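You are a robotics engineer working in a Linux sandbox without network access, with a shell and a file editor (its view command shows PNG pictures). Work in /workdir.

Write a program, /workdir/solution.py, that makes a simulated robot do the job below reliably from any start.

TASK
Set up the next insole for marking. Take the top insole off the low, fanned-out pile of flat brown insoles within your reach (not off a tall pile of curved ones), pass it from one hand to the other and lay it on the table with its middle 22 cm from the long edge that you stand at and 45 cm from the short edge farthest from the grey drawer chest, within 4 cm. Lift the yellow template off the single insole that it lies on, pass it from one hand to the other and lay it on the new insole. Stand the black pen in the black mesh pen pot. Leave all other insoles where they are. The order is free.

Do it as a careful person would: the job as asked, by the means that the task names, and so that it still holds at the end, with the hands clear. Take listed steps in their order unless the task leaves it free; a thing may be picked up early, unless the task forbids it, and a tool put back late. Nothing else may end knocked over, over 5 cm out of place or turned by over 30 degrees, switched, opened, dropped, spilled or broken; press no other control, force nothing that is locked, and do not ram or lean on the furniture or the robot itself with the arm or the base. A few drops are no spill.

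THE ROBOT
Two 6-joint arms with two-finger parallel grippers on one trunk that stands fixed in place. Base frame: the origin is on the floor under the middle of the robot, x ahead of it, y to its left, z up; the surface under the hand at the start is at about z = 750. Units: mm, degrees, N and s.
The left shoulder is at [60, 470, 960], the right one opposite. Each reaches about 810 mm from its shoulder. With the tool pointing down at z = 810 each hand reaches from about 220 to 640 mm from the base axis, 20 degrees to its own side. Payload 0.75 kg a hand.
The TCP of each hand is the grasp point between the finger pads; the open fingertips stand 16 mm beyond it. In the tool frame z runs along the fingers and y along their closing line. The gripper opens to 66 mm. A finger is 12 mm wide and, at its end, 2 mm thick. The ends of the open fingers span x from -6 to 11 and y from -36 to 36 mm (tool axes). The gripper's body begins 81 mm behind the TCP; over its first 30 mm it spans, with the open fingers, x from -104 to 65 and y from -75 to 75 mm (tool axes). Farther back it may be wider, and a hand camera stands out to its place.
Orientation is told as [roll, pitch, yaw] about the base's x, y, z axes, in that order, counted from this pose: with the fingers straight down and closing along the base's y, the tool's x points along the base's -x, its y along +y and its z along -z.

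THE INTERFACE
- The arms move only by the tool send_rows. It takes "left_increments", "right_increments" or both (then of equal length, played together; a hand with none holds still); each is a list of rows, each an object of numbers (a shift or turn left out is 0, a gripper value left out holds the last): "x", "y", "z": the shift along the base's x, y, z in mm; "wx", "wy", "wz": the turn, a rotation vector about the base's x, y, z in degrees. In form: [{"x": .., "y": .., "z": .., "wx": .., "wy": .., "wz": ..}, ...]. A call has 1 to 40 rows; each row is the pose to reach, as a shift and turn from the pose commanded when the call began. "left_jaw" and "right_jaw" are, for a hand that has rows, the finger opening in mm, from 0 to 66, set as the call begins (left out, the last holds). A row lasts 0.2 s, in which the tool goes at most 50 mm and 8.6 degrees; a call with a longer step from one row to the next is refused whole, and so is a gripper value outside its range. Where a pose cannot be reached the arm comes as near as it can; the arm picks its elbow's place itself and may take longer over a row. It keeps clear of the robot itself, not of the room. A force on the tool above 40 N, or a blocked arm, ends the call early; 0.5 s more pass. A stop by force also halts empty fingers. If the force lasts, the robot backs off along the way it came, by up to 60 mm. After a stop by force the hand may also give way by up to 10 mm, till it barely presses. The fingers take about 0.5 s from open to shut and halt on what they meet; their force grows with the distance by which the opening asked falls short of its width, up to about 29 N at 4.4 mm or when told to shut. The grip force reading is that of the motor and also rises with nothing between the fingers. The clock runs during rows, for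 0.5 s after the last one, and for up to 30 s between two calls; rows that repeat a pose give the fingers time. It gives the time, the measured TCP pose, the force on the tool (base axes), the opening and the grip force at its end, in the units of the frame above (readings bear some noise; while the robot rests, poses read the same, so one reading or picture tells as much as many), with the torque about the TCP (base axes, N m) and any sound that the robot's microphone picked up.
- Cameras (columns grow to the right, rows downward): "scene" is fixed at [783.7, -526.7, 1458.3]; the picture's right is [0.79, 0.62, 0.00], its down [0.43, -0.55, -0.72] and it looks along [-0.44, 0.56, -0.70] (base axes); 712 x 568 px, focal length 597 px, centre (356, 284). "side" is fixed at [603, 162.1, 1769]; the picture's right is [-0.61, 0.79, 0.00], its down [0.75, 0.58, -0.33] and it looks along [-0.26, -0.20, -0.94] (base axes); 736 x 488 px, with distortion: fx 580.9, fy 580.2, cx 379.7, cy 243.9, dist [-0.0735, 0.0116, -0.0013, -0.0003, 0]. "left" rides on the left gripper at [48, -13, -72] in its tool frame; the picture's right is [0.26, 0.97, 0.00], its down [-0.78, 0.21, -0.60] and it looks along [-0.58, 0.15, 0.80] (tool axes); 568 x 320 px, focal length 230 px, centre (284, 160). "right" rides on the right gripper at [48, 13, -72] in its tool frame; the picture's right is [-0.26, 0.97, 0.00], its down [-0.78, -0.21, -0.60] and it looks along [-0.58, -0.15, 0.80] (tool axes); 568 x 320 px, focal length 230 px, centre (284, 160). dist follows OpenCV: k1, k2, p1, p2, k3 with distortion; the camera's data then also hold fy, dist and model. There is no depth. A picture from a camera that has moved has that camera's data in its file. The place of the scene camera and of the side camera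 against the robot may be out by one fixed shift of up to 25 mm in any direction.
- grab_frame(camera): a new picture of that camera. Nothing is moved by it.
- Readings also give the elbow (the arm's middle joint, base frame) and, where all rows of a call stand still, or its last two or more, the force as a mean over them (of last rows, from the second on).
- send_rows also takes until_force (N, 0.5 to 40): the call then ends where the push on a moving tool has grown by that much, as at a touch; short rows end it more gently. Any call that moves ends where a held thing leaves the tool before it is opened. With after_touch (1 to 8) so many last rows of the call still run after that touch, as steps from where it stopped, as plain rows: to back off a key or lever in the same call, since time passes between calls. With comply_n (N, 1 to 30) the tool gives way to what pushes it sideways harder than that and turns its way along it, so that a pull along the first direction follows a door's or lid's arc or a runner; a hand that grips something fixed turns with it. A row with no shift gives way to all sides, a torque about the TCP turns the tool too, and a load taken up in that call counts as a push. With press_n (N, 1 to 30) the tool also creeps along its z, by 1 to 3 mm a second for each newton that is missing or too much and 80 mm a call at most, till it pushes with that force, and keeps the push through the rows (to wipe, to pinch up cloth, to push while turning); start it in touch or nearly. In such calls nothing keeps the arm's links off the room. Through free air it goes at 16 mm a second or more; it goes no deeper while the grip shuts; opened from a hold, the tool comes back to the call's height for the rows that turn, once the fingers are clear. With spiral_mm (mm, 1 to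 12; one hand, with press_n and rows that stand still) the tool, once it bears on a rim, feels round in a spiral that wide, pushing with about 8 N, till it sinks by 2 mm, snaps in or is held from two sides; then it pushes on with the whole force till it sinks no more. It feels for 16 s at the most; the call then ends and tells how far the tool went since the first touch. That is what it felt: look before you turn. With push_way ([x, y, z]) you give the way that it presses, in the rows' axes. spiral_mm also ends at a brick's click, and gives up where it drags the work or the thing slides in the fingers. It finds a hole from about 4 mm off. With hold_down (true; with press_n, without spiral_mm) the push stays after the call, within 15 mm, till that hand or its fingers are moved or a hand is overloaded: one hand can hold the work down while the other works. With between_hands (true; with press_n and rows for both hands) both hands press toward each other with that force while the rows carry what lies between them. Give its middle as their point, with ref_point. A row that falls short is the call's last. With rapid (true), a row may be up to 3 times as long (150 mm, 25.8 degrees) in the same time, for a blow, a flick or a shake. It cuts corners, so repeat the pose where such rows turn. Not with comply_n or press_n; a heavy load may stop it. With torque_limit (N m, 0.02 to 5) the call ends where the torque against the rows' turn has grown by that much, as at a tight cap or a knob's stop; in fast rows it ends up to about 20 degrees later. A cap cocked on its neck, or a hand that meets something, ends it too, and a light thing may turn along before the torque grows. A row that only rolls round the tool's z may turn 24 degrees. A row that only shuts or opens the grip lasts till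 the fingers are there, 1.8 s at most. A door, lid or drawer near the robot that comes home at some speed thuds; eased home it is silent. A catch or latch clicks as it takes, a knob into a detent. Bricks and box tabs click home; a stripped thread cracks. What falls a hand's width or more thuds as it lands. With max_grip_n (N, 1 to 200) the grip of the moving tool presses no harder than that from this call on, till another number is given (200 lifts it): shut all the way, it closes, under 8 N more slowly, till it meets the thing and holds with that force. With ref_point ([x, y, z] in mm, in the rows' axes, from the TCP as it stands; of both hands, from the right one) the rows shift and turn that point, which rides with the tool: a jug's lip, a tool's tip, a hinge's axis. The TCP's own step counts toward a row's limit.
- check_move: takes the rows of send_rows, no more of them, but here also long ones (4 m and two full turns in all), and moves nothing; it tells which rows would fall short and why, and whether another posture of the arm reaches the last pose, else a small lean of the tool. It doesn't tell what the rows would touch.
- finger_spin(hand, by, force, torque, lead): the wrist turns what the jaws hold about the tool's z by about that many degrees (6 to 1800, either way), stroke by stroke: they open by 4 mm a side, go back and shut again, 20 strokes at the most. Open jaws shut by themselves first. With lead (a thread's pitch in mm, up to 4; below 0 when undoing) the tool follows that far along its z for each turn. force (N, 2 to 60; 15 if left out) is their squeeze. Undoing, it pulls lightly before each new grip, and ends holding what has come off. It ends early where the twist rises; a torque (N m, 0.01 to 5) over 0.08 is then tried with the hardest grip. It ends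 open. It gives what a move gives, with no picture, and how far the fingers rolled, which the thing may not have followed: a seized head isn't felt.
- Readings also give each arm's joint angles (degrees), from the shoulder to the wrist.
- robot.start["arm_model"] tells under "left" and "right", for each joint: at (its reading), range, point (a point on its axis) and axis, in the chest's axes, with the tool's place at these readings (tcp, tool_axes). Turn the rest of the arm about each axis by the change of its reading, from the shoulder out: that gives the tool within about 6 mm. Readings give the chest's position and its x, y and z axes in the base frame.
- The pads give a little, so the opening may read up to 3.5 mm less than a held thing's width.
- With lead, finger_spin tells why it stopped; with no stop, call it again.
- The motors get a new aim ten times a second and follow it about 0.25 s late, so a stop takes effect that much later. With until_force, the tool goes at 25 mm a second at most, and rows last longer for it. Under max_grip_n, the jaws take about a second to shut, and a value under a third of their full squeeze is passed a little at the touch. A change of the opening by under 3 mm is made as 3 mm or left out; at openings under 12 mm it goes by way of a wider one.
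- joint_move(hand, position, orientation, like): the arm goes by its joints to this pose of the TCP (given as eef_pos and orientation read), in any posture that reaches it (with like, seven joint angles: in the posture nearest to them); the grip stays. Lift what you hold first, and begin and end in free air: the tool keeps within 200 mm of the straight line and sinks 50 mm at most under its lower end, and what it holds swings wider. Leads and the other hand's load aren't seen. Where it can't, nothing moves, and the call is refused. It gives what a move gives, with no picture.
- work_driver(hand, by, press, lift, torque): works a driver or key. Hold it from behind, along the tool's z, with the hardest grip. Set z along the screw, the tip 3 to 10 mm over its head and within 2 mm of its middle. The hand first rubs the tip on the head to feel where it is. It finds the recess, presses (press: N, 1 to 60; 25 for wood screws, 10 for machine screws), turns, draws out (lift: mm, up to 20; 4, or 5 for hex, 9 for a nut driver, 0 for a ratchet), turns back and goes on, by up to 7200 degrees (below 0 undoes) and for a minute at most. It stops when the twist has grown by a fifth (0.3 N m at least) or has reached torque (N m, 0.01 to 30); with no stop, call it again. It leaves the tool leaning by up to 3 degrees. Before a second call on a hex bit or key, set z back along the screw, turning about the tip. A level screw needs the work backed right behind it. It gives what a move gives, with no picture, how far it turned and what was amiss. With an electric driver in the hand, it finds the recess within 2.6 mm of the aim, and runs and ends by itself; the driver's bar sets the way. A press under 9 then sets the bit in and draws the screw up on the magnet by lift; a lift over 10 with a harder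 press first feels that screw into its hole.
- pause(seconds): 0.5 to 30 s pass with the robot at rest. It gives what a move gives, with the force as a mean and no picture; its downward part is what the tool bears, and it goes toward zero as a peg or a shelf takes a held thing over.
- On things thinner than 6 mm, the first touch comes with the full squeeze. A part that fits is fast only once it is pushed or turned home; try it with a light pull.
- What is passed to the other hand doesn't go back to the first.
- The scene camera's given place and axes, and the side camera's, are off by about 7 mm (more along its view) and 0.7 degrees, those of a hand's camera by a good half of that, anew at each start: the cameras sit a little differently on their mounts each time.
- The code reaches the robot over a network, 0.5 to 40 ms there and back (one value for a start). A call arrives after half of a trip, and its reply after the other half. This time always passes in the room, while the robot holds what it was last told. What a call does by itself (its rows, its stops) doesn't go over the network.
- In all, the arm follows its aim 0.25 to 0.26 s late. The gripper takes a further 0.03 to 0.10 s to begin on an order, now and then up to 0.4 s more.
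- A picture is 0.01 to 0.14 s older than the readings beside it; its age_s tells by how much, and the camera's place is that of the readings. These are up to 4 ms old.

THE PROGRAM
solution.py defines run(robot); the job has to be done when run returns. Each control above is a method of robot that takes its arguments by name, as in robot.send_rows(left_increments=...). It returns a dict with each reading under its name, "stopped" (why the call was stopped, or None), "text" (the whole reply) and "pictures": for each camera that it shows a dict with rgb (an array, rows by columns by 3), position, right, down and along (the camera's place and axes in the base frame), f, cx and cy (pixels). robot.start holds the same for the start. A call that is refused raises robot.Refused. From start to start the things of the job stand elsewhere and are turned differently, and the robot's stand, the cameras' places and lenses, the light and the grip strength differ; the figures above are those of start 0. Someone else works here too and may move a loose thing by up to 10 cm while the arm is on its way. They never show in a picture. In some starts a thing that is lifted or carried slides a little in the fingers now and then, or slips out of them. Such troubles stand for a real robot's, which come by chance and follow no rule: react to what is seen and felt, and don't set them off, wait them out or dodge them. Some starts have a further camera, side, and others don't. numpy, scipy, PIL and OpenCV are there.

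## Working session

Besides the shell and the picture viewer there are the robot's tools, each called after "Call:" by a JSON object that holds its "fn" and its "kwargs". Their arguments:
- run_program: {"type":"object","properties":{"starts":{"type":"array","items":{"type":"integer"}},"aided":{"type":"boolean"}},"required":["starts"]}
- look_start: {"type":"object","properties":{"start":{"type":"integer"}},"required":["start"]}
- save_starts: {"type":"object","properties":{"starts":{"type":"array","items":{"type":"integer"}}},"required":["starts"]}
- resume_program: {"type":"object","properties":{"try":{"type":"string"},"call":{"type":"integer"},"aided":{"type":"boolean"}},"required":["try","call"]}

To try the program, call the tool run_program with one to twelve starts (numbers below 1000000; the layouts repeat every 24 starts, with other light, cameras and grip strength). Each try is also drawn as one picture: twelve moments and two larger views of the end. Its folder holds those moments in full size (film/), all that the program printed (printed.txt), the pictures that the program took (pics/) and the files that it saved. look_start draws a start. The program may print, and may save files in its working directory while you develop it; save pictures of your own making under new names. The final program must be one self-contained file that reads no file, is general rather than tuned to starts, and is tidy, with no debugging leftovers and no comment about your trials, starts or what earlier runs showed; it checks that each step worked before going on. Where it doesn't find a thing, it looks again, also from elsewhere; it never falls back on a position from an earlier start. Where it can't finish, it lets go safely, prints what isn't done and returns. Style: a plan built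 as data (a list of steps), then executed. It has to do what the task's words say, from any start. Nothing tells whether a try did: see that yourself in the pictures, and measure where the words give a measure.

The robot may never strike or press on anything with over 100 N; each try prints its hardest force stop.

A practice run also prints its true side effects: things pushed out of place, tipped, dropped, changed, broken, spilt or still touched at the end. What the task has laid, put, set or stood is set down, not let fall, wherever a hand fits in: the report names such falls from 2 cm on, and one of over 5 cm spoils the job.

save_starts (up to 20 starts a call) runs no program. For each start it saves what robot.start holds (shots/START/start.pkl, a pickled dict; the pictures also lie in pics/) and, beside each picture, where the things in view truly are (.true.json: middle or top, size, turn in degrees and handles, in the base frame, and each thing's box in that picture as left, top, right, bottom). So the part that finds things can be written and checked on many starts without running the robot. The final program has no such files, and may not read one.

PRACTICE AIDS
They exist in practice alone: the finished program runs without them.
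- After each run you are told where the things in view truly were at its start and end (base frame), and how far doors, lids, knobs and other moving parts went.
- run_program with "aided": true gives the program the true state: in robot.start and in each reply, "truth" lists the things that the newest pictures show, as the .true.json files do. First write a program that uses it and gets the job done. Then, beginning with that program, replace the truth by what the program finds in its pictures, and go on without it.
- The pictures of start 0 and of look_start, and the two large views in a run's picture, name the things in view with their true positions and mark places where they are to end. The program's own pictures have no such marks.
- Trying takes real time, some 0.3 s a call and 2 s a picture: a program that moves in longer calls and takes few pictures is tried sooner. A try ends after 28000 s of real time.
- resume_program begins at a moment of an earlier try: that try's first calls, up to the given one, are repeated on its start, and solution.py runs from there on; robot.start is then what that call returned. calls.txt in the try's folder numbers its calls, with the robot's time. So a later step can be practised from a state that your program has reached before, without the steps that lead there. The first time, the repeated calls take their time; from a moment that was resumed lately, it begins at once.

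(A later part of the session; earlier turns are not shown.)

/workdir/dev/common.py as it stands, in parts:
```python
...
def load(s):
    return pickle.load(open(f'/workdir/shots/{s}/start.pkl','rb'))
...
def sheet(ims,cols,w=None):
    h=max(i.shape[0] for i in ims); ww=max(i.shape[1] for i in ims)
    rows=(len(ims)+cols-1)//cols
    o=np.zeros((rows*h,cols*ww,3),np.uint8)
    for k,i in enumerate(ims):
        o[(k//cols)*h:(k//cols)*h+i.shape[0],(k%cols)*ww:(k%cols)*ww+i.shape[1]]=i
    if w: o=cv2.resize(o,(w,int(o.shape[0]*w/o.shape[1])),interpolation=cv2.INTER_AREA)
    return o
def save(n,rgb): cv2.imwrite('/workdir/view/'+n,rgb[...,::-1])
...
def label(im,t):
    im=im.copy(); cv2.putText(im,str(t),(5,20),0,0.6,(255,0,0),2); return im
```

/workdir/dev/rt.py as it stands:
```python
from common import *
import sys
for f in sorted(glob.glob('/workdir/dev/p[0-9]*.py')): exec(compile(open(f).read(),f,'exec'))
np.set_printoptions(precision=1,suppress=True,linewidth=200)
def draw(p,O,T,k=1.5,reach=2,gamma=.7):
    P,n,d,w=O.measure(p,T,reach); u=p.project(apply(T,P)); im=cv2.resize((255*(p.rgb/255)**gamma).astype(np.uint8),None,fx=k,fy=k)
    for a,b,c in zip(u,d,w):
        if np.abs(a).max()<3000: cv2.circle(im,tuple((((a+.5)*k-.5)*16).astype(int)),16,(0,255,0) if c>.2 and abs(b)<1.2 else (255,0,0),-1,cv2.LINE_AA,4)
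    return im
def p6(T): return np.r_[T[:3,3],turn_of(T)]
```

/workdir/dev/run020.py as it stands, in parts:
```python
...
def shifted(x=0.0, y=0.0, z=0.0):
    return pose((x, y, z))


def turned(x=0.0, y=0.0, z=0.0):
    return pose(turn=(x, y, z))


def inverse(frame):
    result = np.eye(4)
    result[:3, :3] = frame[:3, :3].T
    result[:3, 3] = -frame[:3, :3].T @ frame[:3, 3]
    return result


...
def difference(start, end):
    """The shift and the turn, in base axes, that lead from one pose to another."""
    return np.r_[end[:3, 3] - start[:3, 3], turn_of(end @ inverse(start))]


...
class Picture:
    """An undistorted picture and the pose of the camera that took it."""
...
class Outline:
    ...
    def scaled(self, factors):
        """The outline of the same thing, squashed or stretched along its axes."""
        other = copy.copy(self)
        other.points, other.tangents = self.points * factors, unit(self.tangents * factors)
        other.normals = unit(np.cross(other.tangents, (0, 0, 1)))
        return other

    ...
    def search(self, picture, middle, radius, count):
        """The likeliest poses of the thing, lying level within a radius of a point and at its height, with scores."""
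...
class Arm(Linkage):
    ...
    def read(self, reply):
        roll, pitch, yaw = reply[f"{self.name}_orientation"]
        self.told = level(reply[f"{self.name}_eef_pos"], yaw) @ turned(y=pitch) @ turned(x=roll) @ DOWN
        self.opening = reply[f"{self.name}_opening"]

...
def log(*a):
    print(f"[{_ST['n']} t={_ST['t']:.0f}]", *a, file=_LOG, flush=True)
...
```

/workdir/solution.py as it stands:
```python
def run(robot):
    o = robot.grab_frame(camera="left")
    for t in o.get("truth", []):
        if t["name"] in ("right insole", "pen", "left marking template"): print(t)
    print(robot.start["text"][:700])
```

```bash
cd /workdir/dev; cp run020.py ../solution.py; python3 - <<'E'
import glob,re
for r in sorted(glob.glob('/workdir/runs/0[12][0189]_*')):
    if r.split('/')[-1][:3] not in('018','019','020','021'): continue
    L=open(r+'/log.txt').read().split('\n'); out=r.split('/')[-1][:11]; ph=''
    for l in L:
        if '== ' in l: ph=l.split('== ')[1]; 
        if '== hand_over' in l or '== lay' in l or '== stand' in l: out+=' |'+ph[:2]+ph.split()[-1][0]
        m=re.search(r'fit (\w+) pic (\d+).*q=(\S+)',l)
        if m and ph[:3] in('han','lay'): out+=' %s'%(m[3][2:] if m[3][0]=='0' else '99')
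        if m and ph[:3]=='sta' and f'#{m[2]}' not in out: out+=' #'+m[2]
    print(out[:200])
E
```

```text
018_start10 |sts #30 #33 #35 |hai 57 60 74 55 47 |lai 49 81 |hat 89 89 68 76 67 |lat 75 92 13
018_start4 |sts #27 #30 #32 |hai 75 90 68 50 58 |lai 67 71 |hat 96 96 67 67 70 |lat 75 62 50
018_start5 |sts #27 #30 #32 |hai 66 80 68 62 48 |lai 57 66 |hat 92 93 67 73 70 |lat 78 65 79
018_start9 |sts #27 #30 #32 |hai 68 90 72 48 42 |lai 64 61 |hat 95 95 67 77 67 |lat 61 75 56
019_start30 |sts #28 #31 |hai 68 88 67 58 60 |lai 61 63 |hat 94 95 72 71 74 |lat 83 59 81
019_start36 |sts #27 #30 |hai 61 83 82 66 49 |lai 47 60 |hat 94 92 69 75 75 |lat 78 59 77
019_start37 |sts #27 #30 |hai 68 90 74 62 59 |lai 56 77 |hat 93 93 66 73 66 |lat 72 73 70
019_start38 |sts #27 #30 |hai 69 81 74 69 66 46 |lai 58 63 |hat 96 92 72 76 68 |lat 70 61 70
019_start42 |sts #26 #29 |hai 64 76 63 49 62 |lai 42 69 |hat 92 94 69 69 63 |lat 64 81 55
019_start43 |sts #27 #30 |hai 65 29 54 51 58 44 |lai 56 54 |hat 95 95 70 75 75 |lat 83 63 79
019_start44 |sts #27 #30 |hai 65 73 74 61 69 |lai 57 71 |hat 92 92 68 72 68 |lat 85 64 85
019_start45 |sts #29 #32 |hai 62 87 78 59 63 |lai 57 74 |hat 94 97 71 74 61 |lat 49 79 50
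020_start12 |sts #28 #31 |hai 66 84 72 62 61 |lai 46 68 |hat 95 94 67 75 71 |lat 01 19 |hat |lat 05 17 |hat |lat 06 19 |hat |lat 06 19 |hat |lat 05 14
020_start14 |sts #28 #31 |hai 65 88 75 68 40 |lai 47 68 |hat 99 98 72 76 69 |lat 58 70 54
020_start15 |sts #26 #29 |hai 66 81 76 70 41 |lai 58 76 |hat 97 95 69 72 68 |lat 68 61 65
020_start17 |sts #26 #29 |hai 68 49 31 |hai 38 51 28 |hai 47 41 30 |hai 35 40 28 |hai 37 37 24
020_start18 |sts #31 #36 |sts #79 #81 |hai 66 83 76 65 43 |lai 51 53 |hat 94 92 72 74 69 |lat 71 61 52
020_start20 |sts #27 #30 |hai 68 83 70 50 49 |lai 39 61 |hat 78 91 76 73 67 |lat 78 66 73
020_start21 |sts #28 #31 |hai 65 85 72 70 64 |lai 67 73 |hat 91 94 69 69 72 |lat 83 60 59
020_start23 |sts #27 #30 |hai 66 90 75 62 52 |lai 53 70 |hat 93 90 73 75 71 |lat 71 72 70
020_start24 |sts #27 #30 |hai 61 89 80 61 55 |lai 48 68 |hat 97 93 63 72 69 |lat 73 65 74
020_start25 |sts #27 #30 |hai 71 75 75 55 40 |lai 50 67 |hat 94 87 69 73 71 |lat 74 60 74
020_start26 |sts #27 #30 |hai 64 72 69 70 61 |lai 59 73 |hat 95 94 71 71 73 |lat 06 79 22
020_start27 |sts #27 #30 |hai 71 86 63 57 50 |lai 49 70 |hat 99 94 71 70 65 |lat 57 80 57
021_start12 |sts #28 #31 |hai 69 79 70 65 67 |lai 48 66 |hat 95 94 68 76 68 |lat 78 57 77
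021_start17 |sts #26 #29 |hai 58 83 63 56 64 |lai 78 67 |hat 90 91 71 72 72 |lat 75 56 76
021_start20 |sts #27 #30 |hai 66 79 74 53 44 |lai 51 61 |hat 94 91 73 74 71 |lat 77 68 74
```

```bash
cd /workdir/dev; python3 - <<'E'
from rt import *
ims=[]
for a in "020_start14:28 020_start14:31 020_start15:26 020_start15:29 020_start23:27 020_start23:30 020_start12:153 020_start12:156 020_start14:96".split():
    run,n=a.split(':'); F,M,PICS=pickle.load(open(f'/workdir/runs/{run}/fits.pkl','rb')); n=int(n)
    n=min(PICS,key=lambda k:abs(k-n))
    im=cv2.resize(PICS[n]['rgb'][::-1,::-1],None,fx=1.0,fy=1.0)
    ims.append(label(np.ascontiguousarray(im),f'{run}:{n}'))
save('z.png',sheet(ims,3))
E
```

```text
(no output)
```

View /workdir/view/z.png

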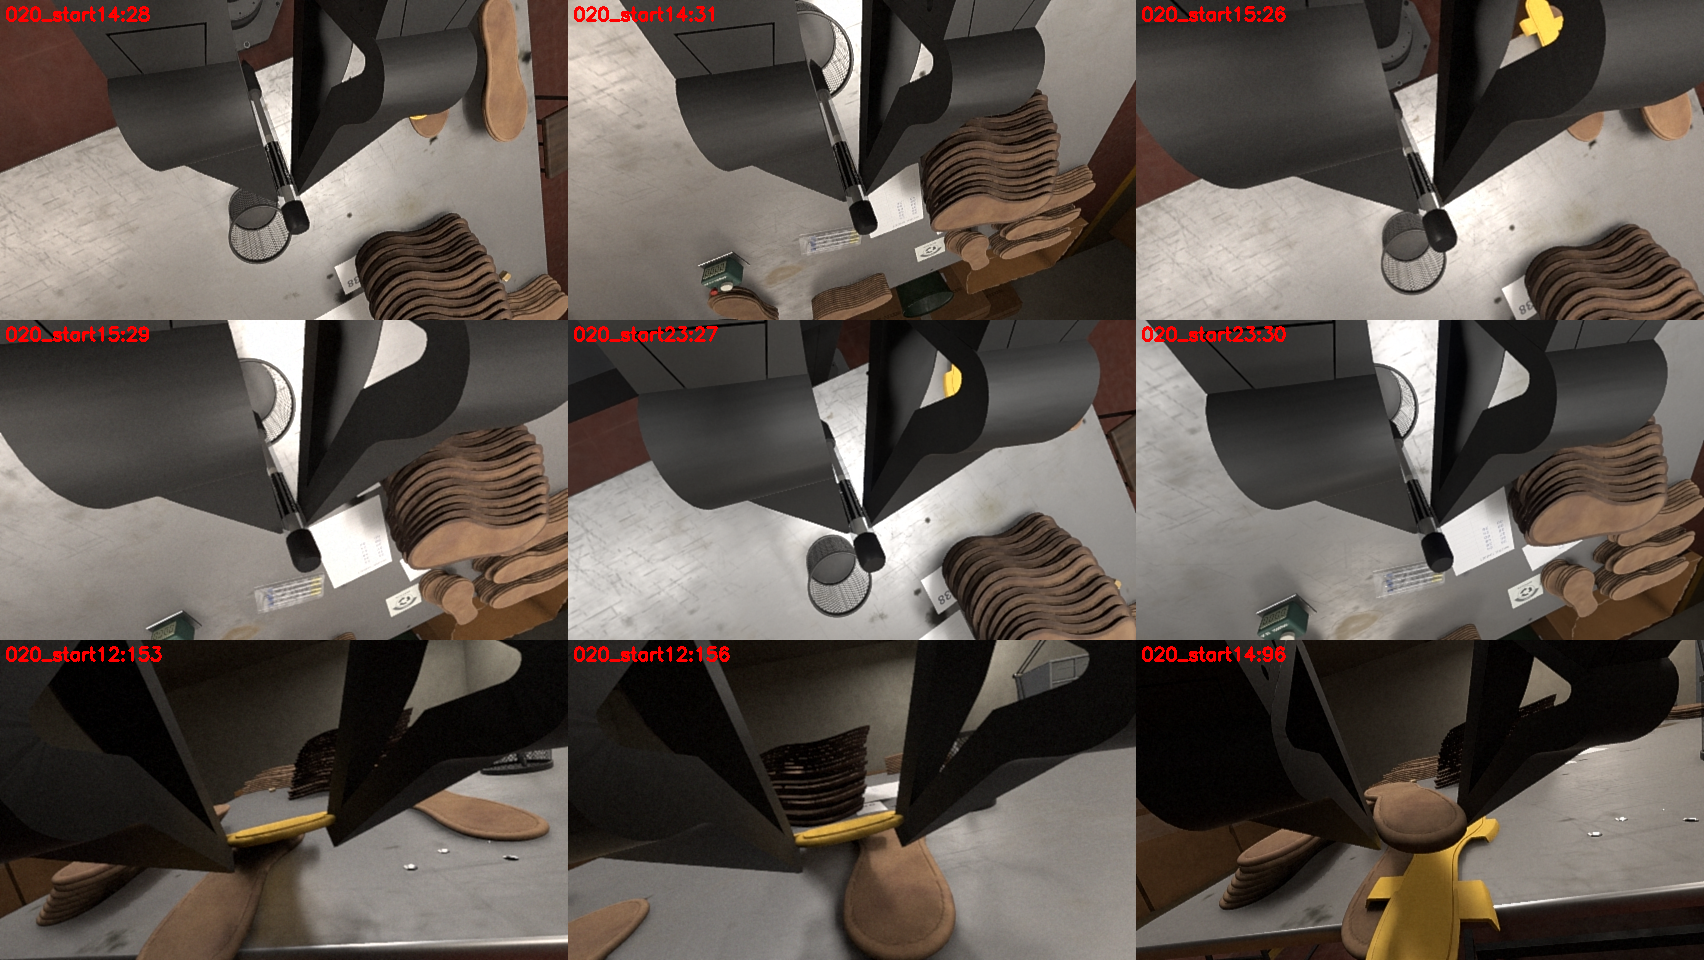

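```bash
cd /workdir/dev; cat rt.py; python3 - <<'E'
from rt import *
ims=[]
for r in sorted(glob.glob('/workdir/runs/020_*')):
    F,M,PICS=pickle.load(open(r+'/fits.pkl','rb'))
    L=open(r+'/log.txt').read(); import re
    n0=int(re.findall(r'\[(\d+) t=\d+\] == stand_pen',L)[-1])
    for n in [k for k in sorted(PICS) if k>n0][:2]:
        im=cv2.resize(PICS[n]['rgb'][::-1,::-1][30:270,225:335],None,fx=1.9,fy=1.9,interpolation=cv2.INTER_CUBIC)
        im=np.clip(255*(im/255.)**0.7,0,255).astype(np.uint8)
        ims.append(label(np.ascontiguousarray(im),f'{r[-2:]}:{n}'))
save('z.png',sheet(ims,8))
E
```

```text
from common import *
import sys
for f in sorted(glob.glob('/workdir/dev/p[0-9]*.py')): exec(compile(open(f).read(),f,'exec'))
np.set_printoptions(precision=1,suppress=True,linewidth=200)
def draw(p,O,T,k=1.5,reach=2,gamma=.7):
    P,n,d,w=O.measure(p,T,reach); u=p.project(apply(T,P)); im=cv2.resize((255*(p.rgb/255)**gamma).astype(np.uint8),None,fx=k,fy=k)
    for a,b,c in zip(u,d,w):
        if np.abs(a).max()<3000: cv2.circle(im,tuple((((a+.5)*k-.5)*16).astype(int)),16,(0,255,0) if c>.2 and abs(b)<1.2 else (255,0,0),-1,cv2.LINE_AA,4)
    return im
def p6(T): return np.r_[T[:3,3],turn_of(T)]
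```

View /workdir/view/z.png

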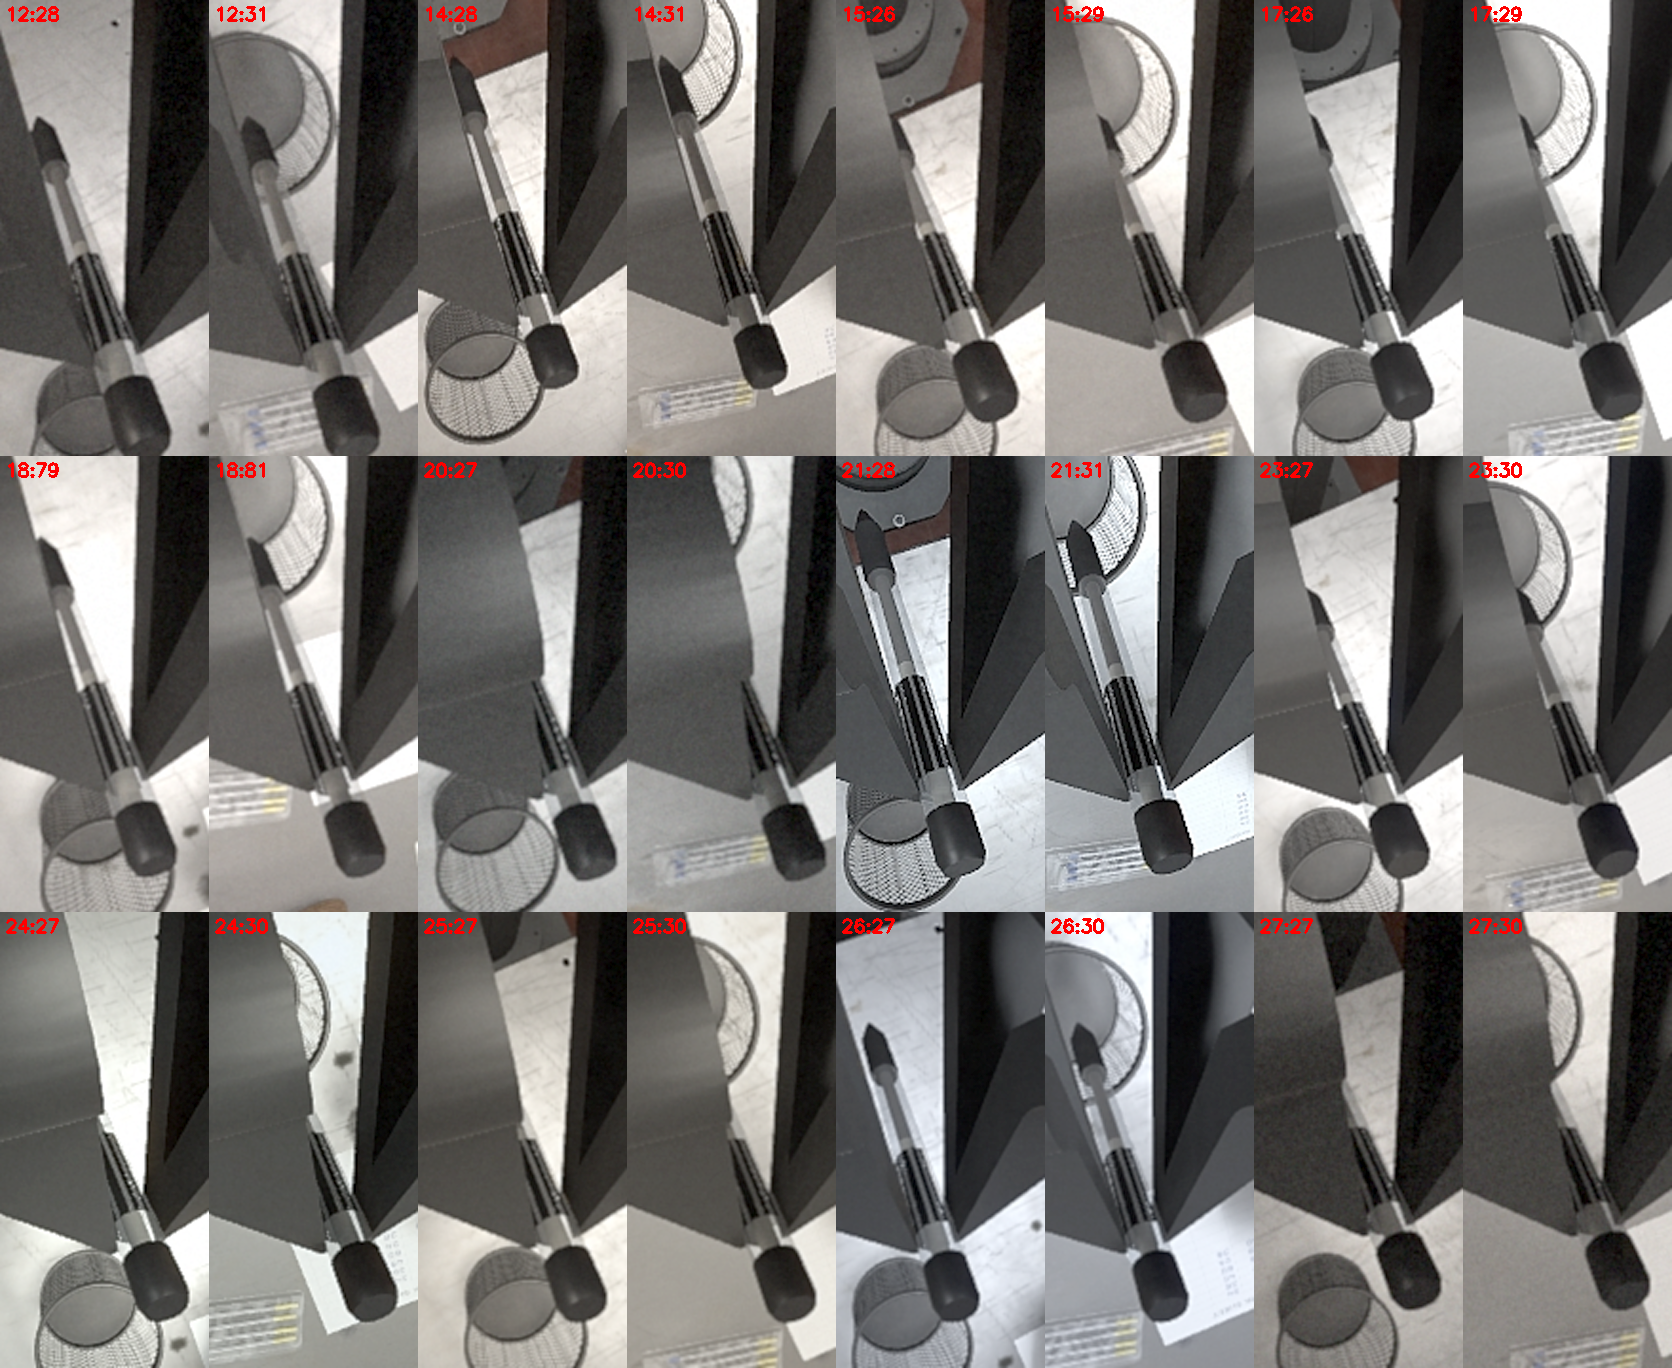

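```bash
cd /workdir/dev; python3 - <<'E'
import glob,re
for r in sorted(glob.glob('/workdir/runs/0[12][0189]_*')):
    if r.split('/')[-1][:3] not in('018','019','020','021'): continue
    L=open(r+'/log.txt').read().split('\n'); out=r.split('/')[-1][:11].ljust(11); ph=''
    for l in L:
        if '== ' in l: ph=l.split('== ')[1]; 
        if '== hand_over' in l or '== lay' in l: out+=' |'+ph[:2]+ph.split()[-1][0]; k=0
        m=re.search(r'fit (\w+) pic (\d+) \[(.*?)\] d \[(.*?)\] q=(\S+)',l)
        if m and ph[:3] in('han','lay'):
            k+=1; p=[float(x) for x in m[3].split()]; d=[float(x) for x in m[4].split()]
            if (ph[:3]=='han' and k<=3) or (ph[:3]=='lay' and m[1][0]==ph.split()[-1][0]): out+=' %3.0f/%-3.0f'%(d[4],d[0])
    print(out[:170])
E
```

```text
018_start10 |hai   2/-5   -1/-0    2/8   |lai   0/2     3/2   |hat   0/2     3/0     1/-1  |lat   1/-2    2/6  
018_start4  |hai  -0/-4   -1/4    -0/6   |lai   1/4     0/1   |hat  -0/2    -0/-0   -0/0   |lat   1/-1    5/0  
018_start5  |hai   0/-2    0/2     2/5   |lai   0/1     0/-1  |hat  -0/2    -0/0     1/-2  |lat   1/-2    0/0  
018_start9  |hai   0/-5   -2/4     0/3   |lai  -1/-2   -0/-1  |hat  -0/1     2/0    -1/-5  |lat   1/-2    4/-5 
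019_start30 |hai   0/-5   -1/3     2/8   |lai   1/1    -0/-3  |hat  -0/1     0/-0    1/-1  |lat   1/-2    0/-1 
019_start36 |hai   1/-5   -0/3     0/6   |lai  -0/0    -2/-0  |hat  -0/1     0/0     0/-1  |lat   1/-2    0/-1 
019_start37 |hai  -1/-5   -1/5     1/6   |lai   0/-2    0/-0  |hat  -0/1     2/0     1/0   |lat   1/-2    0/-2 
019_start38 |hai  -1/-7   -0/6     2/1   |lai  -2/5    -1/2   |hat  -0/2    -0/0     1/-2  |lat   1/-3    0/-0 
019_start42 |hai   0/-2   -1/2     2/7   |lai   2/0     3/3   |hat   0/2     0/-0   -0/-0  |lat   1/-2    1/0  
019_start43 |hai  -0/-7    2/0     3/13  |lai   2/-0    2/-4  |hat  -0/2    -0/0     1/4   |lat   1/-1    0/-0 
019_start44 |hai  -0/-6   -1/5     2/10  |lai   1/3     1/6   |hat  -0/2     0/0     1/1   |lat   1/-1    0/-0 
019_start45 |hai   0/-5   -2/4     1/-0  |lai  -0/-3    4/-3  |hat  -0/2     0/-0    1/-5  |lat   1/-0    2/1  
020_start12 |hai   0/-2    0/3    -0/4   |lai  -0/-0   -0/2   |hat   0/2     0/-0   -0/0   |lat  -0/-0  |hat |lat   1/1   |hat |lat   1/-0  |hat |lat   1/-0  |hat |lat   
020_start14 |hai   1/-5   -0/4     2/4   |lai  -1/2     0/4   |hat  -0/1    -0/0    -0/-1  |lat   1/-2    1/-0 
020_start15 |hai  -0/-6   -1/6     1/2   |lai  -0/4     0/6   |hat  -0/2    -0/0     0/-1  |lat   1/-3    0/-3 
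020_start17 |hai  -0/-6    7/0     1/-0  |hai   6/2     6/4    -1/0   |hai   7/4     5/1     0/2   |hai   4/-0    6/6     2/1   |hai   5/5     4/1     2/0  
020_start18 |hai  -0/-7   -1/6     2/6   |lai  -0/-0   -0/1   |hat  -0/2    -0/0     1/-1  |lat   0/-3    3/2  
020_start20 |hai  -1/-5   -1/6     2/4   |lai   0/2     0/2   |hat   0/0    -0/0     0/0   |lat   1/-3    0/-0 
020_start21 |hai   1/-6   -2/4     2/-2  |lai   1/5    -0/4   |hat  -0/1     0/-0    0/-4  |lat   1/-1    4/1  
020_start23 |hai  -1/-7   -1/5     1/1   |lai  -1/1     0/4   |hat   0/1     0/0     0/-1  |lat   1/-3    0/1  
020_start24 |hai  -1/-5   -1/5     0/1   |lai   0/-2    3/7   |hat   0/2    -0/0    -0/-4  |lat   1/-3    0/-0 
020_start25 |hai  -1/-4   -0/5     1/4   |lai  -0/0     1/2   |hat  -0/1    -0/0     0/-0  |lat   1/-3    0/-0 
020_start26 |hai  -0/-4   -1/2     0/5   |lai   2/2     1/8   |hat   0/1    -0/0    -0/-1  |lat   1/1     5/4  
020_start27 |hai  -0/-5   -1/4     0/6   |lai   1/3     0/4   |hat  -0/1     0/0    -0/-2  |lat   1/-1    1/-0 
021_start12 |hai  -1/-5    3/8    -2/-2  |lai   0/-3   -1/-1  |hat  -0/1     0/0    -0/0   |lat   1/-2    0/2  
021_start17 |hai   0/-7   -1/-1    1/4   |lai   1/7     0/0   |hat   0/2     0/-0    0/-2  |lat   1/-1    0/-0 
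021_start20 |hai  -1/-5   -0/6     1/7   |lai  -1/3     3/5   |hat  -0/2    -0/0     1/0   |lat   1/-3    0/0  
```

```bash
cd /workdir/dev; cat > r1.py <<'E'
from rt import *
import re, time
def mount(side):
    M=np.eye(4); M[:3,:3]=Rotation.from_matrix(np.array([[.26*side,.97,0],[-.78,.21*side,-.6],[-.58,.15*side,.8]]).T).as_matrix(); M[:3,3]=(48,-13*side,-72); return M
for r in sorted(glob.glob('/workdir/runs/020_*'))+['/workdir/runs/018_start10','/workdir/runs/019_start43']:
    F,M,PICS=pickle.load(open(r+'/fits.pkl','rb')); L=open(r+'/log.txt').read().split('\n'); ph=''; want=[]
    for l in L:
        if '== ' in l: ph=l.split('== ')[1]; k=0
        m=re.search(r'fit (\w+) pic (\d+)',l)
        if m and ph[:3] in('han','lay'):
            k+=1
            if (ph[:3]=='han' and k==2) or (ph[:3]=='lay' and m[1][0]==ph.split()[-1][0]): want.append(int(m[2]))
    out=r[-11:]
    for n in want[:7]:
        name,num,raw,P,us,g,T,q,pts=[f for f in F if f[1]==n][0]; p=Picture(raw); p.pose=P; p.usable=us
        O={'ins':INSOLE,'tpl':TEMPLATE}[name]; O=O.scaled(np.ptp(pts,axis=0)/np.ptp(O.points,axis=0))
        tool=P@inverse(mount(1 if raw['cam']=='left' else -1)); H=tool@shifted(4.5,0,9)
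        res=[]
        for a in (0,7,14,22,-7):
            t=time.time(); S,s=O.fit(p,H@turned(y=a)@inverse(H)@g,5,3); res.append((s,difference(g,S)[3:]@H[:3,1],a))
        b=max(res); out+=f" |{raw['cam'][0]}{name[0]} {res[0][0]:.2f}@{res[0][1]:.0f}"+(f" >{b[0]:.2f}@{b[1]:.0f}" if b[2] and b[0]>res[0][0]+.03 else '')
    print(out,flush=True)
print(time.time()-t)
E
python3 r1.py
```

```text
020_start12 |li 0.84@-0 |ri 0.53@-0 |ri 0.72@-1 |lt 0.94@-0 |rt 0.04@2 >0.51@14 |rt 0.05@2 >0.60@14 |rt 0.06@2 >0.60@13
020_start14 |li 0.87@-1 |ri 0.55@-2 |ri 0.67@0 |lt 0.98@-0 |rt 0.57@1 |rt 0.54@1
020_start15 |li 0.81@1 |ri 0.59@-1 |ri 0.75@0 |lt 0.95@-0 |rt 0.69@1 |rt 0.65@1
020_start17 |li 0.41@4 >0.74@11 |li 0.33@3 >0.74@10 |li 0.35@2 >0.69@11 |li 0.31@1 >0.67@11 |li 0.30@3 >0.66@12
020_start18 |li 0.83@0 |ri 0.49@0 |ri 0.52@-0 |lt 0.92@-0 |rt 0.71@1 |rt 0.53@3
020_start20 |li 0.83@0 |ri 0.50@-4 >0.58@-3 |ri 0.62@0 >0.65@1 |lt 0.90@-0 |rt 0.77@1 |rt 0.74@0
020_start21 |li 0.85@-1 |ri 0.66@1 |ri 0.72@-0 |lt 0.94@0 |rt 0.82@1 |rt 0.59@4
020_start23 |li 0.90@1 |ri 0.53@-0 >0.59@-4 |ri 0.72@-0 |lt 0.90@0 |rt 0.72@1 |rt 0.71@0
020_start24 |li 0.88@1 |ri 0.50@1 |ri 0.70@4 |lt 0.93@-0 |rt 0.74@1 |rt 0.74@0
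020_start25 |li 0.76@0 |ri 0.55@-0 |ri 0.70@0 |lt 0.87@-0 |rt 0.76@1 |rt 0.73@0
020_start26 |li 0.71@0 |ri 0.59@1 |ri 0.70@1 |lt 0.94@-0 |rt 0.07@2 >0.67@14 |rt 0.27@6 >0.53@8
020_start27 |li 0.83@0 |ri 0.54@1 |ri 0.63@0 >0.71@-0 |lt 0.94@-0 |rt 0.57@1 |rt 0.56@1
018_start10 |li 0.62@-0 |ri 0.50@0 |ri 0.81@3 |lt 0.89@2 |rt 0.76@1 |rt 0.66@9
019_start43 |li 0.28@2 >0.75@9 |ri 0.60@2 |ri 0.66@4 >0.71@4 |lt 0.95@0 |rt 0.83@1 |rt 0.78@0
0.07683157920837402
```

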